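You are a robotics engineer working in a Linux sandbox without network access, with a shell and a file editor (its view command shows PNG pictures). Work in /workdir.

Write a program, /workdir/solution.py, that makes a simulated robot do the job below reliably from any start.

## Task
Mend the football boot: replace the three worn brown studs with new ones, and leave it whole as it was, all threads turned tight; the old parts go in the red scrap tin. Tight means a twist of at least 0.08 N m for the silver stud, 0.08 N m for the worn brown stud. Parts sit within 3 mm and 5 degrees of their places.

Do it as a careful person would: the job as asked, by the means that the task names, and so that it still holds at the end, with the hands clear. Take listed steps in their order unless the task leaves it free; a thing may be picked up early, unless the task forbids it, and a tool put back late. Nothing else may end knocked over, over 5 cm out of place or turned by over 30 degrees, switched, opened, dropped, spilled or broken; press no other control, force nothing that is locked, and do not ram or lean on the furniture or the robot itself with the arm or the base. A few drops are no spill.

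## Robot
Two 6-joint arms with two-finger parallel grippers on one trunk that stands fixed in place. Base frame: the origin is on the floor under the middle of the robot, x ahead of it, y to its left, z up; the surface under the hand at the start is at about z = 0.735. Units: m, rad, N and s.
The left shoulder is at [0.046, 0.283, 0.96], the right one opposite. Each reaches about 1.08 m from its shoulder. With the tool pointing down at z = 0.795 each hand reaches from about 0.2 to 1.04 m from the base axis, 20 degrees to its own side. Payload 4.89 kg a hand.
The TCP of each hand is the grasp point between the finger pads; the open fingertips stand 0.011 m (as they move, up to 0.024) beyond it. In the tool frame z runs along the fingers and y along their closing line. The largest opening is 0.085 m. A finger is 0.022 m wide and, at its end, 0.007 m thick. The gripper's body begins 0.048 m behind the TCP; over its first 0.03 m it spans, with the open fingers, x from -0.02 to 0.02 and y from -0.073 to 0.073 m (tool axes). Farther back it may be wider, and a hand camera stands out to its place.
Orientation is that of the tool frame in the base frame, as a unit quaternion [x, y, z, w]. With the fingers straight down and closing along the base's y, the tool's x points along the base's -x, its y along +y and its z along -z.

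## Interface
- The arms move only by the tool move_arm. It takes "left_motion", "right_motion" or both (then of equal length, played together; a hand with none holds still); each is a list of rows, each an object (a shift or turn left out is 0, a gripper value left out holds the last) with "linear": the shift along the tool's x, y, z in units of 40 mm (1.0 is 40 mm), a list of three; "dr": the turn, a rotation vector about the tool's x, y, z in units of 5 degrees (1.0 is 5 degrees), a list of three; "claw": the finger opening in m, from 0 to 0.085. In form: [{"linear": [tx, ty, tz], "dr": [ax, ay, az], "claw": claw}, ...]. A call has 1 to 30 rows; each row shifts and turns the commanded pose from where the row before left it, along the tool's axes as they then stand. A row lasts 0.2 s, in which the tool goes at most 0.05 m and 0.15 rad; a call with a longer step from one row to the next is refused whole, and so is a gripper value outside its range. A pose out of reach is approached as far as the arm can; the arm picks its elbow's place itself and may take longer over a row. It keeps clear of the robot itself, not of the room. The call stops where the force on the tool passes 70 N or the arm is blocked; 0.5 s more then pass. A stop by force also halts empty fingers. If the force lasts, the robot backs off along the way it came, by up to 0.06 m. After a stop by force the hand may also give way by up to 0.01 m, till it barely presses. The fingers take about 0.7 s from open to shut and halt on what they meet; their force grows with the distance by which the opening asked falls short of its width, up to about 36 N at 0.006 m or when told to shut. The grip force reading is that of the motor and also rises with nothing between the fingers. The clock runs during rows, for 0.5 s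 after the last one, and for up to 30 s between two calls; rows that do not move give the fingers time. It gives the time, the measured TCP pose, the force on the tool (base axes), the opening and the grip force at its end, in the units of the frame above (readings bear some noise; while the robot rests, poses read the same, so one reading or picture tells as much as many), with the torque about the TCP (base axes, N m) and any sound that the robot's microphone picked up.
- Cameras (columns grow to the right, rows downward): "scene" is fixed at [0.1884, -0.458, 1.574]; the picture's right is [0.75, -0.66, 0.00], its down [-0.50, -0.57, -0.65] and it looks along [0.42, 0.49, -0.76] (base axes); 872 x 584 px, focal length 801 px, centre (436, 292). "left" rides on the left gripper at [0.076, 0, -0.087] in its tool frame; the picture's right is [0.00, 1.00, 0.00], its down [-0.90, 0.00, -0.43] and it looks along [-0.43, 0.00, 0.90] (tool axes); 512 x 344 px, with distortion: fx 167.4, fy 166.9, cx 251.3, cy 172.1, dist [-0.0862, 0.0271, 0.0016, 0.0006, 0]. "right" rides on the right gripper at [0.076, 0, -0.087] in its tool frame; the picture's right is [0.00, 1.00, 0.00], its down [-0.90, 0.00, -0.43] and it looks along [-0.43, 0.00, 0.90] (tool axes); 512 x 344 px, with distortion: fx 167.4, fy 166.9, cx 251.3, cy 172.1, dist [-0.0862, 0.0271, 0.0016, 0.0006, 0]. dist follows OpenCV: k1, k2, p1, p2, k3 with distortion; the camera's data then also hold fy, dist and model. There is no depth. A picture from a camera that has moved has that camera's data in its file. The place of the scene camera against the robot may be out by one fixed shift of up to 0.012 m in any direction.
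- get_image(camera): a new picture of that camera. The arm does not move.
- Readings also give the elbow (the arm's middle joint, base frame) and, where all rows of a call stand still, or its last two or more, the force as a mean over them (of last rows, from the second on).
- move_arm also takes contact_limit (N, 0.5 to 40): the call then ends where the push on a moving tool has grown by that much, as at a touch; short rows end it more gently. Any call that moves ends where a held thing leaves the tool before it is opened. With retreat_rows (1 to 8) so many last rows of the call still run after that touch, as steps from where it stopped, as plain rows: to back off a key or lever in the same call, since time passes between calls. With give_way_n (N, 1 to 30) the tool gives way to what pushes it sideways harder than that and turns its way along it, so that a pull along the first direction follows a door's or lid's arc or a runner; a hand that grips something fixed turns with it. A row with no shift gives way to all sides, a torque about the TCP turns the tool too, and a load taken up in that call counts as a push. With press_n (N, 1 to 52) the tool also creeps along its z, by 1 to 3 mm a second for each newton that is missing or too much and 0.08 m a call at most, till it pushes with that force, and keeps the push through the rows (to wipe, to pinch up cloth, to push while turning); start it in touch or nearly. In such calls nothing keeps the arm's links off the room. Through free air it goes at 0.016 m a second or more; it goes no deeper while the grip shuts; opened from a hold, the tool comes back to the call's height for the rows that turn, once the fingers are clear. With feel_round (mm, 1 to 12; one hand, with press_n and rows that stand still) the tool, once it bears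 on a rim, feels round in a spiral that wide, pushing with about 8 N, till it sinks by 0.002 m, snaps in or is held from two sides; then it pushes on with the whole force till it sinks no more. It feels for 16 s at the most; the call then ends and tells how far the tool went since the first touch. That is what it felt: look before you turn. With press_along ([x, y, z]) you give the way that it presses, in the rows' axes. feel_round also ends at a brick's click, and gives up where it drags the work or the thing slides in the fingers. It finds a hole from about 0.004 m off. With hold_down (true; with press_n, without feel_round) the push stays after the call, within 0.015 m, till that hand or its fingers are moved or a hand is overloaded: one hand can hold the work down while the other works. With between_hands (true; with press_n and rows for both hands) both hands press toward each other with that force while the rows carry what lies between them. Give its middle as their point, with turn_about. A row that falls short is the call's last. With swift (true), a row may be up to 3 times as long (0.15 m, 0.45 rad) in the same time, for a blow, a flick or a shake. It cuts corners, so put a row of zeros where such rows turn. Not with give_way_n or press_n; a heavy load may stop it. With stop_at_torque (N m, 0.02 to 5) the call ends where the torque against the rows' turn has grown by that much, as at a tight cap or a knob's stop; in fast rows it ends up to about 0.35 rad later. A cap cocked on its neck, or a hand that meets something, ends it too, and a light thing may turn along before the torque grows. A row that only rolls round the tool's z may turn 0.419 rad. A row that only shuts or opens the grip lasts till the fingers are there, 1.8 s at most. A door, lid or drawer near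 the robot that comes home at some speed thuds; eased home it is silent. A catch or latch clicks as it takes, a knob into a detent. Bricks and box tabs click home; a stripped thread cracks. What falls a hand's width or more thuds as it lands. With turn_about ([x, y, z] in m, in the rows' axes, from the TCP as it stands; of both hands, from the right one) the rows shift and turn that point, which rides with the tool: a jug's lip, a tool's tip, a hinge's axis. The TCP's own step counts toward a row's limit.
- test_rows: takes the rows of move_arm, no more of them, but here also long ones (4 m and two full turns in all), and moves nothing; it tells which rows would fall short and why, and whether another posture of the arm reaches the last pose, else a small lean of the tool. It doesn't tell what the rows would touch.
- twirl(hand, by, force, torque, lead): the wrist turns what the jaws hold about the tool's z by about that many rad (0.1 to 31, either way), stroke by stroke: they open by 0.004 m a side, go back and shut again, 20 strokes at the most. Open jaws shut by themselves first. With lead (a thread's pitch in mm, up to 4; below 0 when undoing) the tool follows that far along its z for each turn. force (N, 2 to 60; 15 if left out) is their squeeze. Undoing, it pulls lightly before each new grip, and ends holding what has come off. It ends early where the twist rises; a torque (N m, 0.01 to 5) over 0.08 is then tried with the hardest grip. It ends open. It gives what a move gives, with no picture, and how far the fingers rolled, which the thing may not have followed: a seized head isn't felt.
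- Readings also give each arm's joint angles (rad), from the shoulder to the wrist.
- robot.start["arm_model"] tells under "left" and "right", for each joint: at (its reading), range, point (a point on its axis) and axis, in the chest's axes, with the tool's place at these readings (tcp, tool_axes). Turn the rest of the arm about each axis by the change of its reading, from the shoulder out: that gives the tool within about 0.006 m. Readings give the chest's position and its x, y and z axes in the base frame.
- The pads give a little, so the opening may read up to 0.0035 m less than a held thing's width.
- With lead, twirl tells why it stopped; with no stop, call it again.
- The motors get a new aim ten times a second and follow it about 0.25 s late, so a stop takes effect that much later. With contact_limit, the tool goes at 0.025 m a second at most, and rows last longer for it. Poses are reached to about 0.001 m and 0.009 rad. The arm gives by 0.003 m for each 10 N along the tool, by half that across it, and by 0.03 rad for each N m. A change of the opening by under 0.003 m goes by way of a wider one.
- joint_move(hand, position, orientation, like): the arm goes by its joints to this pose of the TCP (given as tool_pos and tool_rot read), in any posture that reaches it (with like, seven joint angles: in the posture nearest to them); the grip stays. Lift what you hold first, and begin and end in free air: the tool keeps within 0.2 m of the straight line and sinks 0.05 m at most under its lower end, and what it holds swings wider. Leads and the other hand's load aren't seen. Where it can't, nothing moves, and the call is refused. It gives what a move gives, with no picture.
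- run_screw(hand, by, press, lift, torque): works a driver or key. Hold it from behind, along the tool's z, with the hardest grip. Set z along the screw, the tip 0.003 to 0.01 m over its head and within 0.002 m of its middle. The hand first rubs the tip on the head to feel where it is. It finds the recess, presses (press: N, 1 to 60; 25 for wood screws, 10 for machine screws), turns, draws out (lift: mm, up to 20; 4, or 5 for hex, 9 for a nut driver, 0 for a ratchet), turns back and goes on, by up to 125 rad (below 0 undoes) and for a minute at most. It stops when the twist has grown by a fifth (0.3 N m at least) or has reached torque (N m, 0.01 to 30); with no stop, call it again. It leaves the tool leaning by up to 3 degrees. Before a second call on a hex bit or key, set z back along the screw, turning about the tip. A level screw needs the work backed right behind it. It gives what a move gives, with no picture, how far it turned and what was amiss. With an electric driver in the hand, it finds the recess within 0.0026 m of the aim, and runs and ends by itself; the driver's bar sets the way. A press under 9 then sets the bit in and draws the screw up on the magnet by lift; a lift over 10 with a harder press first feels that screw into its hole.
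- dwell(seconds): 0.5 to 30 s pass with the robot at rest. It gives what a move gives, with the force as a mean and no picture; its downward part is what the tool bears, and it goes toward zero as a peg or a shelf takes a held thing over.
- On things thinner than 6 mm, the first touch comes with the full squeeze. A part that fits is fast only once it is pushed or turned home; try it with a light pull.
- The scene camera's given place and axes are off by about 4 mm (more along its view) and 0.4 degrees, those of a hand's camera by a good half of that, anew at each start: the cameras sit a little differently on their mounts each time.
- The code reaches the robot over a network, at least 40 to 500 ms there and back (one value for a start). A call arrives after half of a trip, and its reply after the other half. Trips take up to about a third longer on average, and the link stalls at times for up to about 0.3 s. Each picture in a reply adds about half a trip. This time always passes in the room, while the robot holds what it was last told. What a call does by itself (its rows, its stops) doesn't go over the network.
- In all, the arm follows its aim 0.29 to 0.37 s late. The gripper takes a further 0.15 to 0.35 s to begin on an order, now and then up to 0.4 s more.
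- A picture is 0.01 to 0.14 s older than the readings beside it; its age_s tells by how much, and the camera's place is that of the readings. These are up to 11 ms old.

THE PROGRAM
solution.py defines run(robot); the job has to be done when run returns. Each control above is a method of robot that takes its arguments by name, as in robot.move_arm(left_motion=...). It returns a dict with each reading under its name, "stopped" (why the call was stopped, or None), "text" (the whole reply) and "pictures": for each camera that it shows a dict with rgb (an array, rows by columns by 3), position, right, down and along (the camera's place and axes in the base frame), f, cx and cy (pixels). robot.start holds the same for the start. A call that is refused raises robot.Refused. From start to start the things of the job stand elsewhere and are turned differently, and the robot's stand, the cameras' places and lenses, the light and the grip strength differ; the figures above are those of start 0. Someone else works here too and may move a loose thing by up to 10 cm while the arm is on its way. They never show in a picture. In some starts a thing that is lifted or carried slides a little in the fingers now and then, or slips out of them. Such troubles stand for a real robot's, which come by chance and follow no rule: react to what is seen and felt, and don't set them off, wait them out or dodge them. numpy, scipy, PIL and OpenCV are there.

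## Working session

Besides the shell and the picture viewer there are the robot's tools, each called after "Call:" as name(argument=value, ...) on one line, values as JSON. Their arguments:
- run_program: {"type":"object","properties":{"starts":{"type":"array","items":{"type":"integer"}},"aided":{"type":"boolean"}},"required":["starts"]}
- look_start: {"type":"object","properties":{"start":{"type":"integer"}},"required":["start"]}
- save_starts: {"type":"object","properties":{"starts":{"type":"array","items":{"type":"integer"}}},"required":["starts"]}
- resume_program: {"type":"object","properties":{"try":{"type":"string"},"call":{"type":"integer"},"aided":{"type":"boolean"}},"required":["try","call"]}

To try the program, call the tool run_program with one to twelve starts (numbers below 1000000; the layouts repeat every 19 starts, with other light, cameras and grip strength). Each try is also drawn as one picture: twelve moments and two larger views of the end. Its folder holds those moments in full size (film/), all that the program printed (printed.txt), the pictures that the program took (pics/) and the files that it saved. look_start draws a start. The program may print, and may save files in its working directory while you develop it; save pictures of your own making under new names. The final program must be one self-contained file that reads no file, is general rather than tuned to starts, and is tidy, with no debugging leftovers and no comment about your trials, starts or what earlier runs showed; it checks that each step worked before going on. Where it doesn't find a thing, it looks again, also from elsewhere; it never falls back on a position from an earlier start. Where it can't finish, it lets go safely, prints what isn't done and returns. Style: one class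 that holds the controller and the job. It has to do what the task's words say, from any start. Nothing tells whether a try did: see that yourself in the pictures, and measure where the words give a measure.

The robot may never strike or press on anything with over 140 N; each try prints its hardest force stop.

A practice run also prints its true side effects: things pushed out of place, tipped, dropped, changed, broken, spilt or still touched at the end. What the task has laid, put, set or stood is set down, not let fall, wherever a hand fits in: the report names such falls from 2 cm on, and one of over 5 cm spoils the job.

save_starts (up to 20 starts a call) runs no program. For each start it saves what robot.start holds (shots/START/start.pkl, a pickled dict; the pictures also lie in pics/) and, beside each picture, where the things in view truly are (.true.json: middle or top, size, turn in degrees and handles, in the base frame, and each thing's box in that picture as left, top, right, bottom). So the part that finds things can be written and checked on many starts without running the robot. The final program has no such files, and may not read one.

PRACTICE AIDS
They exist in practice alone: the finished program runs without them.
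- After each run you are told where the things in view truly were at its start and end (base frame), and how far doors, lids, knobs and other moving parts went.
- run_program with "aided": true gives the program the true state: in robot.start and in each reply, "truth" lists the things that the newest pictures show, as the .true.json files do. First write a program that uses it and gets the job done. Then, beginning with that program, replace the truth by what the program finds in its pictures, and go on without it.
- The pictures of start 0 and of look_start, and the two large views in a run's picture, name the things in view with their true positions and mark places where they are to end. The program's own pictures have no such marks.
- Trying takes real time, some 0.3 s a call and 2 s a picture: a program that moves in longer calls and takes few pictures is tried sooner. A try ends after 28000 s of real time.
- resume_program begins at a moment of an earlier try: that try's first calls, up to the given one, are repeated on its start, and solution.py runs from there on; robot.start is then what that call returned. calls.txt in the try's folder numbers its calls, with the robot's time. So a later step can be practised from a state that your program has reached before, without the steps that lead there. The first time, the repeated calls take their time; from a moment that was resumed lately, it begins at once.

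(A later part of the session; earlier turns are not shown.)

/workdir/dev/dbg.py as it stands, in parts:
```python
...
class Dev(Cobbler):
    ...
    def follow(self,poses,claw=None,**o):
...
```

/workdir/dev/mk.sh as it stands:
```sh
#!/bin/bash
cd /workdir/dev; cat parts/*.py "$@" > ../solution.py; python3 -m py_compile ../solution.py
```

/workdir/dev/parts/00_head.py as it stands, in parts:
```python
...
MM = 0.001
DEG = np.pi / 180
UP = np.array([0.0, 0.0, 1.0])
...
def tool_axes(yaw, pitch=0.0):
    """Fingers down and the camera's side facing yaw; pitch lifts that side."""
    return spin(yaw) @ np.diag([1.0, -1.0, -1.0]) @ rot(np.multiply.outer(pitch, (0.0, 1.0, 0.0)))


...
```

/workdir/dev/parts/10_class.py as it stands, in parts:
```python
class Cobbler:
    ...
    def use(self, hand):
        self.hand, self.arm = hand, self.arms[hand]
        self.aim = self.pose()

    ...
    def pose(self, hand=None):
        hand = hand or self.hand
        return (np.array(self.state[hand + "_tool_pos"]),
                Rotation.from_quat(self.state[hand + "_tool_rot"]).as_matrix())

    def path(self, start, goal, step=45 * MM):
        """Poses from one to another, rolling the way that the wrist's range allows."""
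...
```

View /workdir/start0/pics/000_scene.png

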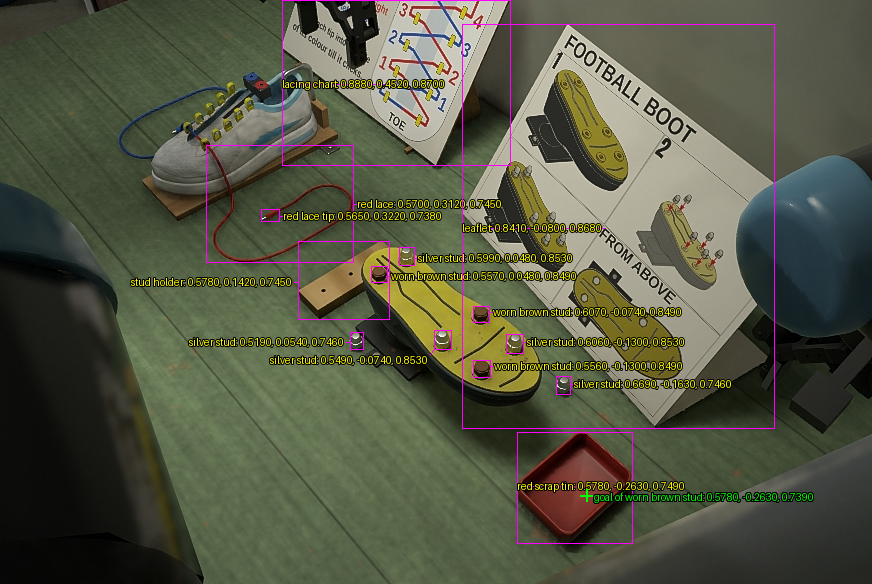

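```bash
cd /workdir; ls runs | tail -30; cat runs/014_start39/log.txt | cut -c1-220 | head -50; cat runs/014_start39/printed.txt | tail; ls dev; cat shots/0/pics/000_scene.true.json | head -c 2500
```

```text
002_start1
003_start0
004_start0
005_start0
006_start0
007_start0
008_start0
009_start0
010_start0
011_start0
012_start11
013_start19
013_start20
013_start22
013_start24
013_start25
013_start28
013_start29
013_start31
013_start32
013_start35
014_start38
014_start39
014_start41
014_start43
014_start50
014_start51
014_start54
014_start55
4 begin 7 [0.3579 0.2875 1.2933] e [-1.9  1.5  3.5] lean 0 q -0.01 gap 0.0854 F [-0.3, 0.0, -0.7] Mz 0.02  
7 begin 6 [ 0.6226 -0.1046  1.0305] e [-3.3  1.3 -3.8] lean 0 q 0.00 gap 0.0 F [-0.7, -0.1, 0.1] Mz 0.0  
   PIC 1 
9 begin 4 [ 0.6311 -0.0636  0.899 ] e [ 1.2 -0.2 -0.3] lean 0 q -0.00 gap 0.0 F [0.1, 1.2, 0.1] Mz 0.02  
14 begin 26 [ 0.6326 -0.0653  0.8679] e [ 2.7 -1.9 18.6] lean 0 q -0.01 gap 0.0 F [-0.9, -0.5, 1.1] Mz 0.01 {'contact_limit': 2} stopped in row 21 (right hand): the force on the tool changed by as much as was asked; the 
15 begin 2 [ 0.6312 -0.0666  0.9288] e [ 1.3 -3.2  0.9] lean 0 q -0.01 gap 0.0 F [1.2, 0.1, 0.0] Mz 0.05  
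20 travel<views_from<circle_boot<begin 16 [ 0.6318 -0.15    0.9278] e [ 1.9 -1.1 -1.6] lean 0 q -2.35 gap 0.0 F [0.2, -0.5, -0.2] Mz 0.01  
   PIC 2 
23 travel<views_from<circle_boot<begin 12 [ 0.6327 -0.1508  0.9291] e [ 2.8 -1.9 -0.3] lean 0 q -0.80 gap 0.0 F [-0.4, 0.8, 0.1] Mz 0.01  
   PIC 3 
27 travel<views_from<circle_boot<begin 11 [ 0.6324 -0.0287  0.9292] e [ 2.5  0.2 -0.2] lean 0 q 0.81 gap 0.0 F [0.9, -0.4, -0.9] Mz 0.01  
   PIC 4 
30 travel<views_from<circle_boot<begin 12 [ 0.6322 -0.0304  0.9287] e [ 2.3 -1.5 -0.7] lean 0 q 2.35 gap 0.0 F [-1.2, -0.2, 0.0] Mz 0.02  
   PIC 5 
plan 2.9485480785369873 ([0.489, 0.016, 0.746], -49.0, 0)
47 travel<views_from 5 [ 0.4632 -0.0845  0.7975] e [ 0.1 -3.9 -3.5] lean 1 q 2.27 gap 0.0 F [-0.8, -0.8, -0.7] Mz 0.02  
plan 2.4234097003936768 ([0.656, 0.046, 0.746], -144.0, 0)
49 travel<views_from 3 [ 0.4666 -0.0817  0.9164] e [3.4 2.8 1.3] lean 0 q 2.28 gap 0.0 F [0.7, 0.3, 0.4] Mz -0.03  
52 travel<views_from 7 [0.7303 0.0025 0.915 ] e [ 4.3  1.5 -0.1] lean 0 q 1.96 gap 0.0 F [0.3, 0.2, -0.6] Mz -0.02  
57 travel<views_from 8 [0.728  0.0061 0.7996] e [ 2.   5.1 -1.4] lean 0 q 1.97 gap 0.0 F [0.3, -0.1, 0.3] Mz 0.0 {'contact_limit': 6} 
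plan 1.2396810054779053 ([0.55, 0.139, 0.746], -13.0, 0)
60 travel<views_from 3 [0.7282 0.0042 0.9144] e [ 0.2 -1.9 -0.7] lean 0 q 1.97 gap 0.0 F [-0.4, -0.6, 1.0] Mz -0.01  
62 travel<views_from 6 [0.4935 0.0791 0.9146] e [-0.5  1.7 -0.5] lean 0 q 1.96 gap 0.0 F [0.5, 0.1, 0.2] Mz 0.01  
67 travel<views_from 8 [0.4935 0.0763 0.8021] e [-0.5 -1.1  1.1] lean 0 q 1.96 gap 0.0 F [0.6, -0.1, 0.7] Mz -0.02 {'contact_limit': 6} 
   PIC 6 ([0.55, 0.139, 0.746], -13.0, 0)
69 travel<views_from 4 [0.6311 0.1107 0.8006] e [ 1.8 -3.  -0.4] lean 0 q 1.89 gap 0.0 F [0.3, -0.2, 0.6] Mz 0.01  
   PIC 7 ([0.55, 0.139, 0.746], -13.0, 0)
71 travel<views_from 3 [0.6311 0.112  0.915 ] e [ 1.8 -1.7 -0.1] lean 0 q 1.89 gap 0.0 F [0.2, 0.4, -1.0] Mz 0.02  
72 travel<views_from 3 [0.5505 0.0371 0.9153] e [ 0.5 -1.9  0.2] lean 0 q 2.12 gap 0.0 F [0.1, -0.2, -0.2] Mz 0.0  
78 travel<views_from 8 [0.5497 0.0362 0.8041] e [-0.3 -2.8  3.1] lean 0 q 2.12 gap 0.0 F [0.2, -0.6, 0.0] Mz 0.0 {'contact_limit': 6} 
   PIC 8 ([0.55, 0.139, 0.746], -13.0, 0)
80 travel 3 [0.5504 0.0392 0.9152] e [0.4 0.2 0.1] lean 0 q 2.12 gap 0.0 F [1.1, 0.8, 0.4] Mz 0.03  
83 travel 12 [ 0.6298 -0.1021  0.9455] e [ 2.  -3.   1.1] lean 0 q 0.29 gap 0.0 F [-0.2, -0.2, -0.3] Mz -0.01  
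table 0.7351000000000001 boot [-0.248   0.9121] -90.05605365426254 mount [-0.  -0.3 -1.5  1.2  4.8 -2.7] ['silver', 'brown', 'brown', 'silver', 'silver', 'brown']
the hand did not get where it was sent: None
the hand did not get where it was sent: None
cam.py
col.py
core0.py
dbg.py
e1.py
e2.py
e3.py
e4.py
e5.py
e6.py
e7.py
e8.py
lay.py
lib.py
m.png
m2.png
mk.sh
mont.py
mounts.pkl
off.py
parts
sheet.py
sheet0.png
sheet1.png
sheet2.png
sheet3.png
sheet4.png
solemean.npy
t1.py
t2.py
t3.py
t4.py
t5.py
t6.py
t7.py
t8.py
x1.py
zoom.png
zoom.py
zoom2.png
{"time_s": 0.0, "things": [{"name": "silver stud", "centre": [0.519, 0.054, 0.746], "size": [0.018, 0.016, 0.022], "yaw": -129.0, "tilt": 0, "foot_top_z": [0.735, 0.757], "box": [350, 332, 363, 349]}, {"name": "silver stud", "centre": [0.599, 0.048, 0.853], "size": [0.018, 0.016, 0.022], "yaw": -90.0, "tilt": 0, "foot_top_z": [0.842, 0.864], "box": [399, 247, 414, 265]}, {"name": "silver stud", "centre": [0.549, -0.074, 0.853], "size": [0.018, 0.016, 0.022], "yaw": -90.0, "tilt": 0, "foot_top_z": [0.842, 0.864], "box": [434, 330, 451, 349]}, {"name": "silver stud", "centre": [0.599, 0.106, 0.746], "size": [0.018, 0.016, 0.022], "yaw": -164.0, "tilt": 0, "foot_top_z": [0.735, 0.757]}, {"name": "silver stud", "centre": [0.669, -0.163, 0.746], "size": [0.018, 0.016, 0.022], "yaw": -68.0, "tilt": 0, "foot_top_z": [0.735, 0.757], "box": [556, 376, 570, 394]}, {"name": "silver stud", "centre": [0.606, -0.13, 0.853], "size": [0.018, 0.016, 0.022], "yaw": -90.0, "tilt": 0, "foot_top_z": [0.842, 0.864], "box": [506, 334, 523, 353]}, {"name": "worn brown stud", "centre": [0.557, 0.048, 0.849], "size": [0.018, 0.016, 0.016], "yaw": -90.0, "tilt": 0, "foot_top_z": [0.842, 0.857], "box": [371, 266, 387, 282]}, {"name": "worn brown stud", "centre":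 [0.607, -0.074, 0.849], "size": [0.018, 0.016, 0.016], "yaw": -90.0, "tilt": 0, "foot_top_z": [0.842, 0.857], "box": [473, 306, 489, 322]}, {"name": "worn brown stud", "centre": [0.556, -0.13, 0.849], "size": [0.018, 0.016, 0.016], "yaw": -90.0, "tilt": 0, "foot_top_z": [0.842, 0.857], "box": [473, 360, 490, 377]}, {"name": "scrap tin", "top": [0.578, -0.263, 0.739], "size": [0.074, 0.104], "yaw": -90.0}, {"name": "stud holder", "centre": [0.578, 0.142, 0.745], "size": [0.044, 0.14, 0.02], "yaw": -90.0, "tilt": 0, "foot_top_z": [0.735, 0.755], "box": [298, 241, 389, 319]}, {"name": "red lace", "centre": [0.57, 0.312, 0.745], "corners": [[0.474, 0.299, 0.737], [0.645, 0.251, 0.737], [0.681, 0.299, 0.737], [0.54, 0.423, 0.817]], "top_z": 0.818, "box": [206, 145, 353, 262]}, {"name": "red lace tip", "centre": [0.565, 0.322, 0.738], "size": [0.006, 0.007, 0.03], "yaw": -91.0, "tilt": 90, "foot_top_z": [0.735, 0.741], "box": [261, 209, 279, 221]}, {"name": "red scrap tin", "centre": [0.578, -0.263, 0.749], "size": [0.08, 0.11, 0.028], "yaw": -90.0, "tilt": 0, "foot_top_z": [0.735, 0.763], "box": [517, 432, 632, 543]}, {"name": "lacing chart", "centre": [0.888, 0.452, 0.87], "size": [0.42, 0.164, 0.27], "yaw": -90.0, "tilt": 0, "fo
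```

```bash
cd /workdir/dev; cat > x2.py <<'EOF'
def run(robot):
    b=Dev(robot); b.use('right')
    def show(t,goal): print(t,((b.pose()[0]-goal)*1000).round(1), (Rotation.from_matrix(b.pose()[1]@AX.T).as_rotvec()/DEG).round(2))
    def dw(s): b.state.update(robot.dwell(seconds=s))
    def raw(goal,step=45*MM,**o):
        keep=b.path(b.aim,(goal,AX),step); b.follow(keep,**o); b.aim=(goal,AX)
    AX=tool_axes(np.pi)
    for goal in np.array([(0.5,-0.1,0.95),(0.72,0.0,0.95)]):
        raw(goal); show('move',goal)
        dw(0.5); show('dw.5',goal)
        dw(3); show('dw3',goal)
        for i in range(4):
            raw(b.aim[0]+goal-b.pose()[0]); show('trim',goal)
        off=b.aim[0]-goal; print('off',(off*1000).round(1))
        for i in range(3):
            goal=goal-UP*0.01
            raw(goal+off,step=2*MM); show('down',goal)
        for d in (0.5,0.5,0.5,-0.5,-0.5,-0.5,-0.5):
            goal=goal+np.array([d,d,0])*MM
            raw(goal+off); show('side %g'%d,goal)
EOF
./mk.sh dbg.py x2.py
```

```text
(no output)
```

Call:
run_program(starts=[39])

```text
start 39: the program ran to its end; ended at 49 s after 34 calls; force stops 0; side effects: none; picture: runs/015_start39/film.png
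truly, at the start (base frame, m): silver stud middle [0.489, 0.016, 0.746], turned -49.0 degrees; silver stud middle [0.649, -0.002, 0.853], turned -90.0 degrees; silver stud middle [0.599, -0.124, 0.853], turned -90.0 degrees; silver stud middle [0.656, 0.046, 0.746], turned -144.0 degrees; silver stud middle [0.55, 0.139, 0.746], turned -13.0 degrees; silver stud middle [0.656, -0.18, 0.853], turned -90.0 degrees; worn brown stud middle [0.607, -0.002, 0.849], turned -90.0 degrees; worn brown stud middle [0.657, -0.124, 0.849], turned -90.0 degrees; worn brown stud middle [0.606, -0.18, 0.849], turned -90.0 degrees; scrap tin top [0.526, -0.136, 0.739], turned -37.0 degrees; red lace middle [0.62, 0.263, 0.745]; red lace tip middle [0.615, 0.272, 0.738], turned -91.0 degrees; stud holder middle [0.628, 0.092, 0.745], turned -90.0 degrees; red scrap tin middle [0.526, -0.136, 0.749], turned -37.0 degrees
truly, at the end (base frame, m): silver stud middle [0.489, 0.016, 0.746], turned -49.0 degrees; silver stud middle [0.649, -0.002, 0.853], turned -90.0 degrees; silver stud middle [0.599, -0.124, 0.853], turned -90.0 degrees; silver stud middle [0.656, 0.046, 0.746], turned -144.0 degrees; silver stud middle [0.55, 0.139, 0.746], turned -13.0 degrees; silver stud middle [0.656, -0.18, 0.853], turned -90.0 degrees; worn brown stud middle [0.607, -0.002, 0.849], turned -90.0 degrees; worn brown stud middle [0.657, -0.124, 0.849], turned -90.0 degrees; worn brown stud middle [0.606, -0.18, 0.849], turned -90.0 degrees; scrap tin top [0.526, -0.136, 0.739], turned -37.0 degrees; stud holder middle [0.628, 0.092, 0.745], turned -90.0 degrees; leaflet middle [0.914, -0.149, 0.868], turned -88.0 degrees; red scrap tin middle [0.526, -0.136, 0.749], turned -37.0 degrees;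 red lace middle [0.62, 0.263, 0.745]; red lace tip middle [0.615, 0.272, 0.738], turned -91.0 degrees
move [-2.4  1.3  3.2] [-0.11  0.    0.11]
dw.5 [-2.3  1.   3.4] [0.   0.   0.11]
dw3 [-2.3  1.   3.4] [0.   0.   0.11]
trim [-0.2 -0.4 -0.9] [0. 0. 0.]
trim [ 1.  -0.1 -1. ] [0. 0. 0.]
trim [ 0.7 -0.1 -0.2] [0. 0. 0.]
trim [ 0.7 -0.1 -0.3] [0. 0. 0.]
off [ 0.8 -0.4 -1.3]
down [ 0.9 -0.5 -1.7] [0. 0. 0.]
down [ 1.2 -1.4 -1.1] [0. 0. 0.]
down [ 0.8 -0.7 -1.4] [0.   0.   0.11]
side 0.5 [ 1.  -1.1 -1.7] [0. 0. 0.]
side 0.5 [ 0.5 -1.6 -1.7] [0. 0. 0.]
side 0.5 [ 1.1 -0.7 -2.4] [0. 0. 0.]
side -0.5 [ 1.5 -0.3 -1.5] [0. 0. 0.]
side -0.5 [ 0.5 -1.1 -1.5] [0. 0. 0.]
side -0.5 [ 0.9 -0.6 -1.6] [0. 0. 0.]
side -0.5 [ 0.4  0.  -2.2] [0. 0. 0.]
move [ 1.3  1.1 -1.9] [-0.11  0.23  0.11]
dw.5 [ 1.   0.8 -1. ] [0. 0. 0.]
dw3 [ 1.   0.8 -1. ] [0. 0. 0.]
trim [ 0.5 -0.6 -0.8] [0. 0. 0.]
trim [-0.6 -0.4  0.5] [0. 0. 0.]
trim [-0.7  0.7  0.2] [0. 0. 0.]
trim [-0.5 -1.2  0.3] [0. 0. 0.]
off [-0.2 -0.5  1.1]
down [ 0.4 -0.1  1.1] [0. 0. 0.]
down [ 0.2 -0.3 -0.7] [0. 0. 0.]
down [-1.6 -0.5  0.6] [0. 0. 0.]
side 0.5 [-2.  -1.   0.7] [0. 0. 0.]
side 0.5 [-1.7 -0.3  0.7] [0. 0. 0.]
side 0.5 [-0.1 -0.4  0.7] [0. 0. 0.]
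side -0.5 [0.3 0.1 0.6] [0. 0. 0.]
side -0.5 [-0.1  0.4  0.5] [0. 0. 0.]
side -0.5 [-0.5 -0.4  0.5] [0. 0. 0.]
side -0.5 [-0.9 -0.2  0.6] [0. 0. 0.]
```

```bash
cd /workdir/dev; cat lib.py | head -80; for f in e4 e5 e6 e7 e8; do echo "#### $f"; cat $f.py; done
```

```text
import numpy as np, cv2, pickle, time, os
from scipy.spatial.transform import Rotation as Rot
np.set_printoptions(precision=4, suppress=True, linewidth=160)
DOWN=np.diag([-1.,1,-1])
def Rz(a): return Rot.from_rotvec([0,0,a]).as_matrix()
def Ry(a): return Rot.from_rotvec([0,a,0]).as_matrix()
def Rx(a): return Rot.from_rotvec([a,0,0]).as_matrix()
class B:
    def __init__(s,robot):
        s.robot=robot; s.r=dict(robot.start); s.n=0; s.truth=robot.start.get('truth')
    def upd(s,r,tag='',h=None,full=False):
        s.r.update(r); s.last=r
        if r.get('truth'): s.truth=r['truth']
        if full: print('--',tag,r['text'])
        elif h:
            R=s.pose(h)[1]
            print('--',tag,'t',r.get('time'),'p',r.get(h+'_tool_pos'),'rv',np.degrees(Rot.from_matrix(R@DOWN.T).as_rotvec()).round(2),'F',r.get(h+'_wrist_force'),'M',r.get(h+'_moment'),'gap',r.get(h+'_finger_gap'),r.get(h+'_grip_force'),(r['stopped'] or '')[:70], [l for l in r['text'].split('\n') if not l.startswith(('left_','right_','chest','time','pictures','stopped','right joints','left joints'))], r.get(h+'_mean force',''),flush=True)
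        return r
    def pose(s,h): return np.array(s.r[h+'_tool_pos']),Rot.from_quat(s.r[h+'_tool_rot']).as_matrix()
    def rows(s,p0,R0,p1,R1,step=0.04,turn=0.13,claw=None):
        rv=Rot.from_matrix(R0.T@R1).as_rotvec(); d=np.array(p1)-p0
        n=max(1,int(np.ceil(np.linalg.norm(d)/step)),int(np.ceil(np.linalg.norm(rv)/turn)))
        out=[];R=R0
        for i in range(n):
            row={'linear':[float(x) for x in R.T@d/n/0.04],'dr':[float(x) for x in np.degrees(rv/n)/5]}
            if claw is not None: row['claw']=claw
            out.append(row); R=R@Rot.from_rotvec(rv/n).as_matrix()
        return out
    def go(s,h,p,R=None,step=0.04,claw=None,tag='go',**kw):
        p0,R0=s.pose(h)
        if R is None: R=R0
        rows=s.rows(p0,R0,p,R,step,claw=claw)
        for i in range(0,len(rows),30):
            r=s.upd(s.robot.move_arm(**{h+'_motion':rows[i:i+30]},**kw),tag,h)
        return r
    def claw(s,h,c,n=1): return s.upd(s.robot.move_arm(**{h+'_motion':[{'claw':c}]*n}),'claw',h)
    def pic(s,h,name):
        r=s.robot.get_image(camera=h); s.upd(r)
        p=r['pictures'][h]
        pickle.dump({'pic':dict(p),'r':{k:v for k,v in s.r.items() if k!='pictures'}},open(f'{name}.pkl','wb'))
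        cv2.imwrite(f'{name}.png',p['rgb'][:,:,::-1])
        return p
    def things(s,name):
        t=s.truth
        if isinstance(t,dict): t=t.get('things',t)
        return [x for x in t if x['name']==name]
    def roll(s,h,a,dz=0.0,claw=None,tail=0,rate=0.41,**kw):
        n=int(np.ceil(abs(a)/rate))
        row={'linear':[0,0,dz/n/0.04],'dr':[0,0,float(np.degrees(a/n)/5)]}
        if claw is not None: row['claw']=claw
        return s.upd(s.robot.move_arm(**{h+'_motion':[row]*n+[{'linear':[0,0,0]}]*tail},**kw),'roll%.0f'%np.degrees(a),h)
    def dz(s,h,dz,tail=0,**kw):
        return s.upd(s.robot.move_arm(**{h+'_motion':[{'linear':[0,0,dz/0.04]}]+[{'linear':[0,0,0]}]*tail},**kw),'dz%.4f'%dz,h)
    def at(s,h,p,R=None,**kw):
        s.go(h,p,R,**kw)
        if np.linalg.norm(s.pose(h)[0]-p)>0.0004 and not s.last['stopped']: s.go(h,p,R,tag='fix')
    def near(s,name,p):
        l=s.things(name)
        if not l: return None
        x=min(l,key=lambda t:np.linalg.norm(np.array(t['centre'])-p)); print('   T',name,x['centre'],x['yaw'],x['tilt'],x['foot_top_z']); return x
#### e4
def run(robot):
    b=B(robot); h='right'; D=np.radians; S='silver stud'
    P=np.array([0.556,-0.13,0.86])
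    print(b.r["right joints allow a turn about the tool's z of"] if "right joints allow a turn about the tool's z of" in b.r else None)
    b.dz(h,0.0012,tail=3); b.near(S,P)
    b.roll(h,D(120),dz=0.0003,tail=3); b.near(S,P)
    b.roll(h,D(150),dz=0.0003,tail=3); b.near(S,P)
    r=b.dz(h,-0.0025,tail=3); b.near(S,P)
    b.dz(h,0.0015)
    for k in range(9):
        t=time.time()
        n=13;a=300
        back={'dr':[0,0,-a/n/5]}; fw={'dr':[0,0,a/n/5],'linear':[0,0,0.00067/n/0.04]}
        b.upd(robot.move_arm(right_motion=[{'claw':0.025}]+[back]*n+[{'claw':0.0}]),'back',h)
        r=b.upd(robot.move_arm(right_motion=[fw]*n,stop_at_torque=0.1),'fw',h); b.near(S,P)
        print('real',time.time()-t)
        if r['stopped']: print(r['stopped']); break
    for k in range(14):
        r=b.roll(h,D(6),tail=3); b.near(S,P)
        if 'sound' in r: print(r['text'])
#### e5
def run(robot):
    b=B(robot); h='right'; D=np.radians; S='silver stud'
    P=np.array([0.556,-0.13,0.86])
    q=lambda: b.r['right_joint angles'][6]
    def back():
        n=13; a=300 if q()>2.3 else 60*int((np.degrees(q())+172)//60)
        b.upd(robot.move_arm(right_motion=[{'claw':0.025}]+[{'dr':[0,0,-a/n/5]}]*n+[{'claw':0.0}]),'back',h)
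    b.dz(h,0.0012,tail=3); b.near(S,P)
    tot=0
    for k in range(12):
        a=2.7-q(); q0=q()
        r=b.roll(h,a,dz=a/6.28*0.0008,rate=0.3,stop_at_torque=0.15); x=b.near(S,P); tot+=q()-q0; print('total',np.degrees(tot),q())
        if r['stopped']:
            m=[robot.dwell(seconds=0.5)['right_moment'][2] for i in range(4)]; print('m',m)
            if np.mean(m)>0.04 or x['foot_top_z'][1]<0.8645: break
        if q()>2.0: back()
    if q()>1.3: back()
    for k in range(20):
        r=b.roll(h,D(4),tail=0); b.near(S,P)
        if 'sound' in r['text']: print(r['text'])
#### e6
def run(robot):
    b=B(robot); h='right'; D=np.radians; S='silver stud'
    P=np.array([0.556,-0.13,0.86])
    b.dz(h,0.001,tail=3)
    b.roll(h,D(-25)); p0,R=b.pose(h)
    b.dz(h,-0.0015,tail=3); b.roll(h,D(-10)); b.near(S,P)
    p1,R=b.pose(h)
    for off in [(0.001,0),(0.002,0),(0,0.002),(0,-0.003),(0.005,0)]:
        print('OFF',off)
        b.dz(h,-0.005)
        b.at(h,p0+[off[0],off[1],0.004],R)
        b.go(h,p0+[off[0],off[1],-0.003],R,step=0.001,contact_limit=2); b.near(S,P)
        b.dz(h,0.0015,tail=3); b.near(S,P)
    b.dz(h,-0.005)
    b.at(h,p0+[0.003,0,0.002],R)
    t=time.time()
    r=b.upd(robot.move_arm(right_motion=[{'linear':[0,0,0]}]*3,press_n=6,feel_round=4),'feel',h); b.near(S,P); print(time.time()-t, r['stopped'])
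    b.pic(h,'d0')
    b.claw(h,0.024); b.near(S,P); b.pic(h,'d1')
    b.upd(robot.dwell(seconds=3),'dw',h); b.near(S,P)
#### e7
def run(robot):
    b=Core(robot); D=np.radians
    print(b.arms)
    cam=np.array(robot.start['pictures']['scene']['position'])
    b.move('right',[0.40,-0.55,1.1],upright(0),claw=0.03)
    h='left'
    p=np.array([0.50,0.12,1.0])
    mid=p+[0,0,0.08]
    v=unit(mid-cam); z=unit(-UP+v*(v@UP)); 
    for k,a in enumerate([0,90,180,270]):
        x=rot(z*D(a))@v; R=np.column_stack([x,np.cross(z,x),z])
        print(b.posture(b.arms[h],p,R))
        b.move(h,p,R,claw=0.028); b.pic('scene',f'g{k}')
    b.move(h,[0.40,0.55,1.1],upright(0)); b.pic('scene','s0')
    h='right'
    c=np.array([0.578,-0.05,0.80])
    for k,(p,yaw,tilt) in enumerate([([0.56,-0.05,0.95],0,0),([0.62,-0.05,0.93],160,0),([0.578,-0.1,0.92],90,0),([0.578,0.0,0.92],-90,0),([0.44,-0.05,0.90],0,20),([0.44,-0.05,0.81],0,40)]):
        b.move(h,p,rot([0,-D(tilt),0])@upright(D(yaw)),claw=0.085); b.pic(h,f'h{k}')
#### e8
def run(robot):
    b=Core(robot); D=np.radians
    T=list(b.truth)
    pickle.dump({'truth':T,'start':{k:v for k,v in robot.start.items()}},open('start.pkl','wb'))
    br=np.array([t['centre'] for t in b.things('worn brown stud')])
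    c=np.array([br[:,0].min()+0.022,br[:,1].min()+0.08,0])
    b.move('left',[0.40,0.30,1.25],upright(0),claw=0.0)
    b.pic('scene','s0')
    h='right'; arm=b.arms[h]
    def rolled(p,q): 
        R=upright(0); return R@rot(UP*arm.sense*(q-b.posture(arm,np.array(p),R).roll))
    p=c+[0,0,1.02]; b.move(h,p,upright(0),claw=0.0); b.pic(h,'w0')
    p=c+[0,0.035,0.885]; b.move(h,p,upright(0))
    b.move(h,p-[0,0,0.025],step=0.002,contact_limit=2)
    print('TOUCH',b.pose(h)[0])
    p=c+[0,0,0.93]
    b.move(h,p)
    for k,q in enumerate([2.35,0.8,-0.8,-2.35]):
        b.move(h,p,rolled(p,q)); b.pic(h,f'v{k}')
    print('TRUTH',b.truth)
    pickle.dump(b.truth,open('truth.pkl','wb'))
```

```bash
cd /workdir; cat runs/010_start0/printed.txt | cut -c1-330 | head -60; echo; cat runs/011_start0/printed.txt | cut -c1-330 | head -40; cat dev/lay.py
```

```text
-- dz0.0010 t 194.5 p [0.5564, -0.1301, 0.8752] rv [ -0.16   0.   149.87] F [0.0, -0.3, 2.7] M [-0.01, -0.01, -0.01] gap 0.016 35.1  [] [-0.28, -0.42, 1.72]
OFF (0.001, 0)
-- dz-0.0050 t 195.6 p [0.5564, -0.1302, 0.8753] rv [ -0.16   0.   149.73] F [1.0, 0.8, -10.8] M [0.01, -0.06, 0.02] gap 0.016 35.9  [] 
-- go t 196.8 p [0.5566, -0.1301, 0.8754] rv [  0.31   0.31 149.87] F [-2.6, 0.1, -22.3] M [0.0, 0.02, -0.03] gap 0.016 35.4  [] 
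-- fix t 197.9 p [0.557, -0.1305, 0.8788] rv [  0.62   0.47 149.87] F [-2.4, 0.4, -23.5] M [0.01, 0.06, -0.01] gap 0.016 35.4  [] 
-- go t 199.3 p [0.5569, -0.1305, 0.8789] rv [  0.31   0.31 149.87] F [-5.3, -3.4, -3.7] M [-0.06, 0.13, -0.04] gap 0.016 35.4 stopped in row 3 (right hand): the force on the tool changed by as muc [] 
   T silver stud [0.556, -0.13, 0.858] -90.0 0 [0.846, 0.869]
-- dz0.0015 t 201.0 p [0.5569, -0.1305, 0.879] rv [  0.     0.31 149.87] F [-10.9, -4.5, 0.1] M [-0.13, 0.24, 0.03] gap 0.016 36.2  [] [-10.6, -4.07, -0.07]
   T silver stud [0.556, -0.13, 0.858] -90.0 0 [0.846, 0.869]
OFF (0.002, 0)
-- dz-0.0050 t 202.1 p [0.5569, -0.1305, 0.879] rv [  0.     0.16 149.87] F [-7.5, -3.3, -12.0] M [-0.12, 0.14, -0.01] gap 0.016 35.6  [] 
-- go t 203.2 p [0.557, -0.1305, 0.879] rv [  0.16   0.16 149.87] F [-12.1, -4.2, -10.8] M [-0.06, 0.19, 0.03] gap 0.016 36.2  [] 
-- fix t 204.4 p [0.5569, -0.1305, 0.8791] rv [  0.16   0.16 149.98] F [-13.6, -6.4, -12.6] M [-0.06, 0.33, 0.04] gap 0.016 35.8  [] 
-- go t 205.5 p [0.5569, -0.1306, 0.8791] rv [  0.16   0.16 149.98] F [-3.9, -1.9, -3.8] M [-0.06, 0.11, 0.01] gap 0.016 36.1 stopped in row 2 (right hand): the force on the tool changed by as muc [] 
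   T silver stud [0.556, -0.13, 0.858] -90.0 0 [0.846, 0.869]
-- dz0.0015 t 207.2 p [0.5569, -0.1306, 0.8791] rv [  0.16   0.   149.98] F [-4.6, -1.3, -1.8] M [-0.02, 0.12, 0.02] gap 0.016 35.8  [] [-4.5, -1.56, -1.34]
   T silver stud [0.556, -0.13, 0.858] -90.0 0 [0.846, 0.869]
OFF (0, 0.002)
-- dz-0.0050 t 208.3 p [0.5569, -0.1306, 0.8792] rv [  0.16   0.   149.98] F [-1.1, -0.2, -12.2] M [0.05, 0.01, 0.01] gap 0.016 35.4  [] 
-- go t 209.7 p [0.5569, -0.1305, 0.8792] rv [  0.16   0.47 149.87] F [-2.2, -7.7, -8.0] M [-0.04, 0.01, 0.01] gap 0.016 36.4  [] 
-- fix t 210.8 p [0.5568, -0.1304, 0.8793] rv [ -0.31   0.62 149.84] F [-0.2, -12.9, -9.5] M [-0.24, 0.04, 0.01] gap 0.016 35.8  [] 
-- go t 212.2 p [0.5568, -0.1304, 0.8793] rv [ -0.47   0.62 149.84] F [-3.8, 0.2, -2.5] M [-0.02, 0.09, 0.0] gap 0.016 35.5 stopped in row 3 (right hand): the force on the tool changed by as muc [] 
   T silver stud [0.556, -0.13, 0.858] -90.0 0 [0.846, 0.869]
-- dz0.0015 t 214.0 p [0.5568, -0.1304, 0.8793] rv [ -0.62   0.62 149.84] F [-3.9, -0.6, -1.1] M [0.05, 0.1, 0.01] gap 0.016 35.2  [] [-3.78, -0.21, -1.34]
   T silver stud [0.556, -0.13, 0.858] -90.0 0 [0.846, 0.869]
OFF (0, -0.003)
-- dz-0.0050 t 215.1 p [0.5568, -0.1304, 0.8794] rv [ -0.47   0.78 149.84] F [1.9, -1.4, -10.0] M [0.02, -0.04, 0.0] gap 0.016 35.7  [] 
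-- go t 216.3 p [0.5568, -0.1307, 0.8795] rv [ -0.31  -0.31 149.87] F [2.9, 5.0, -9.7] M [0.01, -0.08, -0.01] gap 0.016 35.9  [] 
-- fix t 217.4 p [0.5568, -0.1308, 0.8795] rv [ -0.16  -0.62 149.98] F [4.5, 12.7, -11.3] M [0.12, -0.13, 0.01] gap 0.016 36.1  [] 
-- go t 218.8 p [0.5568, -0.1308, 0.8795] rv [  0.    -0.78 149.98] F [0.1, 0.1, -1.6] M [0.01, 0.03, 0.03] gap 0.016 35.8 stopped in row 3 (right hand): the force on the tool changed by as muc [] 
   T silver stud [0.556, -0.13, 0.858] -90.0 0 [0.846, 0.869]
-- dz0.0015 t 220.5 p [0.5568, -0.1308, 0.8795] rv [  0.    -0.78 149.98] F [-0.2, -1.4, 2.8] M [-0.02, -0.01, -0.01] gap 0.016 35.8  [] [-0.36, -0.21, 2.62]
   T silver stud [0.556, -0.13, 0.858] -90.0 0 [0.846, 0.869]
OFF (0.005, 0)
-- dz-0.0050 t 221.7 p [0.5568, -0.1308, 0.8795] rv [  0.    -0.78 149.98] F [5.0, 3.7, -7.7] M [0.0, -0.08, -0.01] gap 0.016 35.8  [] 
-- go t 222.8 p [0.5571, -0.1306, 0.8796] rv [  0.47   0.16 150.09] F [-12.4, -1.6, -5.3] M [0.08, 0.2, 0.04] gap 0.016 35.6  [] 
-- fix t 223.9 p [0.5573, -0.1305, 0.8796] rv [  0.93   0.62 149.73] F [-24.1, -2.8, -2.5] M [-0.04, 0.43, 0.02] gap 0.016 35.8  [] 
-- go t 225.5 p [0.5573, -0.1306, 0.8796] rv [  1.24   0.62 149.84] F [-0.7, 0.1, -0.5] M [-0.01, 0.01, 0.03] gap 0.016 36.3 stopped in row 3 (right hand): the force on the tool changed by as muc [] 
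   T silver stud [0.556, -0.13, 0.858] -90.0 0 [0.846, 0.869]
-- dz0.0015 t 227.2 p [0.5573, -0.1306, 0.8796] rv [  1.09   0.78 149.84] F [-0.9, -1.1, 4.4] M [-0.01, 0.06, 0.01] gap 0.016 35.6  [] [-1.45, -0.73, 4.29]
   T silver stud [0.556, -0.13, 0.858] -90.0 0 [0.846, 0.869]
-- dz-0.0050 t 228.3 p [0.5573, -0.1305, 0.8796] rv [  1.24   0.62 149.84] F [-2.1, -2.5, -6.6] M [-0.03, -0.03, 0.03] gap 0.016 36.1  [] 
-- go t 229.5 p [0.5572, -0.1305, 0.8796] rv [  0.62   0.31 149.87] F [-10.1, -4.8, -1.0] M [0.0, 0.24, -0.03] gap 0.016 35.8  [] 
-- fix t 230.7 p [0.5571, -0.1305, 0.8796] rv [  0.     0.62 149.87] F [-16.0, -4.5, 5.4] M [-0.12, 0.44, 0.01] gap 0.016 35.7  [] 
-- feel t 235.3 p [0.5566, -0.1305, 0.8795] rv [ -1.55   0.16 149.84] F [-1.7, -1.6, 1.6] M [-0.02, 0.0, 0.01] gap 0.016 36.1 stopped in row 3 (right hand): it sank and bears again, or is held fro ['the right tool went since the first touch: [-0.0005, 0.0, -0.0001]'] [-0.57, -0.6, 5.42]
   T silver stud [0.556, -0.13, 0.858] -90.0 0 [0.846, 0.869]
5.4510204792022705 stopped in row 3 (right hand): it sank and bears again, or is held from two sides; the commanded pose is now the measured one
-- claw t 237.3 p [0.5566, -0.1305, 0.8794] rv [ -1.55   0.16 149.84] F [0.4, -0.3, -0.3] M [-0.02, 0.0, -0.01] gap 0.0236 0.1  [] [-0.23, -0.3, -0.01]
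   T silver stud [0.556, -0.13, 0.858] -90.0 0 [0.846, 0.869]
-- dw t 241.4 p [0.5566, -0.1305, 0.8795] rv [ -1.55   0.16 149.84] F [-0.2, 0.2, -0.4] M [0.0, 0.01, 0.0] gap 0.0236 0.0  [] [0.07, 0.1, -0.03]
   T silver stud [0.556, -0.13, 0.858] -90.0 0 [0.846, 0.869]

-- dz0.0010 t 194.5 p [0.5564, -0.1301, 0.8752] rv [ -0.16   0.   149.87] F [0.0, -0.3, 2.7] M [-0.01, -0.01, -0.01] gap 0.016 35.1  [] [-0.28, -0.42, 1.72]
-- roll-25 t 195.8 p [0.5566, -0.1301, 0.8752] rv [  0.18   0.18 174.96] F [-0.5, 0.0, 2.9] M [0.0, -0.01, 0.02] gap 0.016 35.5  [] 
-- dz-0.0015 t 197.6 p [0.5564, -0.1301, 0.8762] rv [  0.18   0.18 174.96] F [-0.7, -0.1, 0.0] M [-0.02, -0.01, 0.01] gap 0.016 35.9  [] [-0.02, -0.19, -0.31]
-- roll-10 t 198.8 p [0.5564, -0.1301, 0.8761] rv [  -0.18   -0.18 -174.96] F [0.2, 0.8, -0.4] M [-0.02, 0.03, -0.02] gap 0.016 35.8  [] 
   T silver stud [0.556, -0.13, 0.859] -55.0 0 [0.847, 0.87]
OFF (0.001, 0)
-- dz-0.0050 t 199.9 p [0.5566, -0.1302, 0.881] rv [  -0.     -0.18 -175.07] F [0.7, 0.1, -0.5] M [0.0, 0.0, -0.03] gap 0.016 35.4  [] 
-- go t 201.0 p [0.558, -0.13, 0.8793] rv [  -0.     -0.18 -175.07] F [0.5, 0.5, -0.6] M [0.0, 0.02, 0.01] gap 0.016 36.2  [] 
-- fix t 202.1 p [0.5565, -0.1302, 0.8791] rv [  -0.18   -0.18 -175.07] F [-1.2, 0.0, 0.0] M [-0.01, 0.01, 0.0] gap 0.016 36.0  [] 
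-- go t 203.9 p [0.557, -0.1298, 0.8756] rv [  -0.53   -0.   -175.07] F [-0.6, 1.2, -2.6] M [0.02, 0.03, 0.0] gap 0.016 36.7 stopped in row 5 (right hand): the force on the tool changed by as muc [] 
   T silver stud [0.556, -0.13, 0.858] -55.0 0 [0.846, 0.869]
-- dz0.0015 t 205.7 p [0.5571, -0.1298, 0.8756] rv [  -0.7     0.17 -174.73] F [-4.0, 0.8, 1.8] M [0.01, 0.07, 0.02] gap 0.016 35.5  [] [-3.9, 1.17, 1.35]
   T silver stud [0.556, -0.13, 0.858] -55.0 0 [0.846, 0.869]
OFF (0.002, 0)
-- dz-0.0050 t 206.8 p [0.5582, -0.1304, 0.88] rv [  -0.35   -0.   -174.84] F [0.3, -0.7, -0.8] M [0.01, -0.02, 0.0] gap 0.016 36.0  [] 
-- go t 207.9 p [0.5584, -0.1299, 0.8789] rv [  -0.52   -0.   -174.73] F [-0.5, -0.8, 0.3] M [0.0, -0.05, 0.0] gap 0.016 35.5  [] 
-- fix t 209.0 p [0.5583, -0.1301, 0.879] rv [  -0.     -0.53 -175.3 ] F [0.6, 0.4, 0.5] M [0.01, 0.0, 0.02] gap 0.016 35.5  [] 
-- go t 211.1 p [0.5581, -0.1299, 0.8755] rv [  -0.18   -0.53 -174.84] F [-0.1, 0.1, 0.5] M [0.0, -0.04, 0.02] gap 0.016 36.4 stopped in row 6 (right hand): the force on the tool changed by as muc [] 
   T silver stud [0.556, -0.13, 0.858] -55.0 0 [0.846, 0.869]
-- dz0.0015 t 212.8 p [0.5581, -0.1299, 0.8755] rv [  -0.18   -0.53 -174.84] F [-0.2, 0.0, 2.3] M [0.04, 0.01, -0.02] gap 0.016 35.7  [] [-0.11, -0.12, 2.66]
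   T silver stud [0.556, -0.13, 0.858] -55.0 0 [0.846, 0.869]
OFF (0, 0.002)
-- dz-0.0050 t 214.0 p [0.5581, -0.1298, 0.8794] rv [  -0.     -0.53 -174.84] F [0.2, 0.2, 0.0] M [0.03, -0.01, -0.02] gap 0.016 35.8  [] 
-- go t 215.2 p [0.5566, -0.1285, 0.8791] rv [  -0.7     0.18 -174.95] F [-0.8, 0.5, 0.6] M [-0.01, -0.01, -0.01] gap 0.016 35.8  [] 
-- fix t 216.3 p [0.5576, -0.1277, 0.8791] rv [  -0.     -0.53 -174.96] F [0.2, -1.0, 0.6] M [0.0, -0.04, 0.02] gap 0.016 35.6  [] 
-- go t 218.2 p [0.5566, -0.1274, 0.876] rv [  -0.18   -0.53 -174.96] F [-0.3, 0.2, 0.0] M [-0.03, 0.01, 0.0] gap 0.016 35.6 stopped in row 6 (right hand): the force on the tool changed by as muc [] 
   T silver stud [0.555, -0.128, 0.858] -55.0 0 [0.847, 0.87]
-- dz0.0015 t 219.9 p [0.5567, -0.1273, 0.8759] rv [  -0.     -0.53 -174.96] F [-1.1, -0.3, 3.4] M [0.02, 0.01, -0.02] gap 0.016 35.7  [] [-0.68, -0.37, 4.42]
   T silver stud [0.555, -0.128, 0.858] -55.0 0 [0.847, 0.87]
OFF (0, -0.003)
-- dz-0.0050 t 221.1 p [0.5567, -0.1271, 0.8791] rv [  -0.     -0.53 -174.96] F [-0.8, -0.3, -0.9] M [-0.01, 0.0, 0.01] gap 0.016 35.5  [] 
-- go t 222.3 p [0.5561, -0.1341, 0.8787] rv [  -0.18    0.7  -174.84] F [0.7, -0.4, -0.8] M [-0.01, 0.03, 0.03] gap 0.016 35.9  [] 
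-- fix t 223.4 p [0.557, -0.1332, 0.8801] rv [  -0.     -0.53 -174.96] F [0.4, 0.0, 0.2] M [-0.04, -0.02, 0.01] gap 0.016 36.0  [] 
-- go t 225.4 p [0.5567, -0.1332, 0.8761] rv [  -0.18   -0.53 -174.96] F [0.8, 0.9, -0.1] M [0.02, -0.01, 0.03] gap 0.016 35.4 stopped in row 6 (right hand): the force on the tool changed by as muc [] 
   T silver stud [0.555, -0.133, 0.858] -55.0 0 [0.847, 0.87]
-- dz0.0015 t 227.2 p [0.5567, -0.1332, 0.876] rv [  -0.18   -0.53 -174.96] F [-0.1, -0.4, 3.2] M [0.0, -0.01, 0.02] gap 0.016 35.1  [] [-0.06, 0.09, 2.56]
   T silver stud [0.555, -0.133, 0.858] -55.0 0 [0.847, 0.87]
OFF (0.005, 0)
-- dz-0.0050 t 228.3 p [0.5569, -0.1331, 0.8799] rv [  -0.18   -0.53 -174.96] F [-0.8, 0.2, -0.6] M [-0.04, 0.04, 0.01] gap 0.016 35.7  [] 
-- go t 229.5 p [0.5614, -0.1296, 0.8786] rv [  -0.18   -0.53 -174.96] F [-0.2, 0.1, 0.1] M [0.01, 0.01, 0.03] gap 0.016 36.0  [] 
import json,glob,numpy as np
for s in range(19):
    T={}
    for c in ('scene','left','right'):
        j=json.load(open(f'shots/{s}/pics/000_{c}.true.json'))
        L=j if isinstance(j,list) else j.get('things',j)
        for t in L:
            T[(t['name'],tuple(t.get('centre',t.get('top',[0]))))]=t
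    br=np.array([k[1] for k in T if k[0]=='worn brown stud'])
    c=np.array([br[:,0].min()+0.022,br[:,1].min()+0.08])
    print(s,'boot',c.round(3),end=' | ')
    for k,t in T.items():
        if k[0]=='silver stud' and k[1][2]<0.8: print('S(%d,%d t%d)'%(*((np.array(k[1][:2])-c)*1000).round(),t['tilt']),end=' ')
    for k,t in T.items():
        if 'tin' in k[0] or 'holder' in k[0]: print(k[0][-6:]+'(%d,%d y%d)'%(*((np.array(k[1][:2])-c)*1000).round(),t['yaw']),end=' ')
    print()
    if s==0: print(sorted(set(k[0] for k in T)))
```

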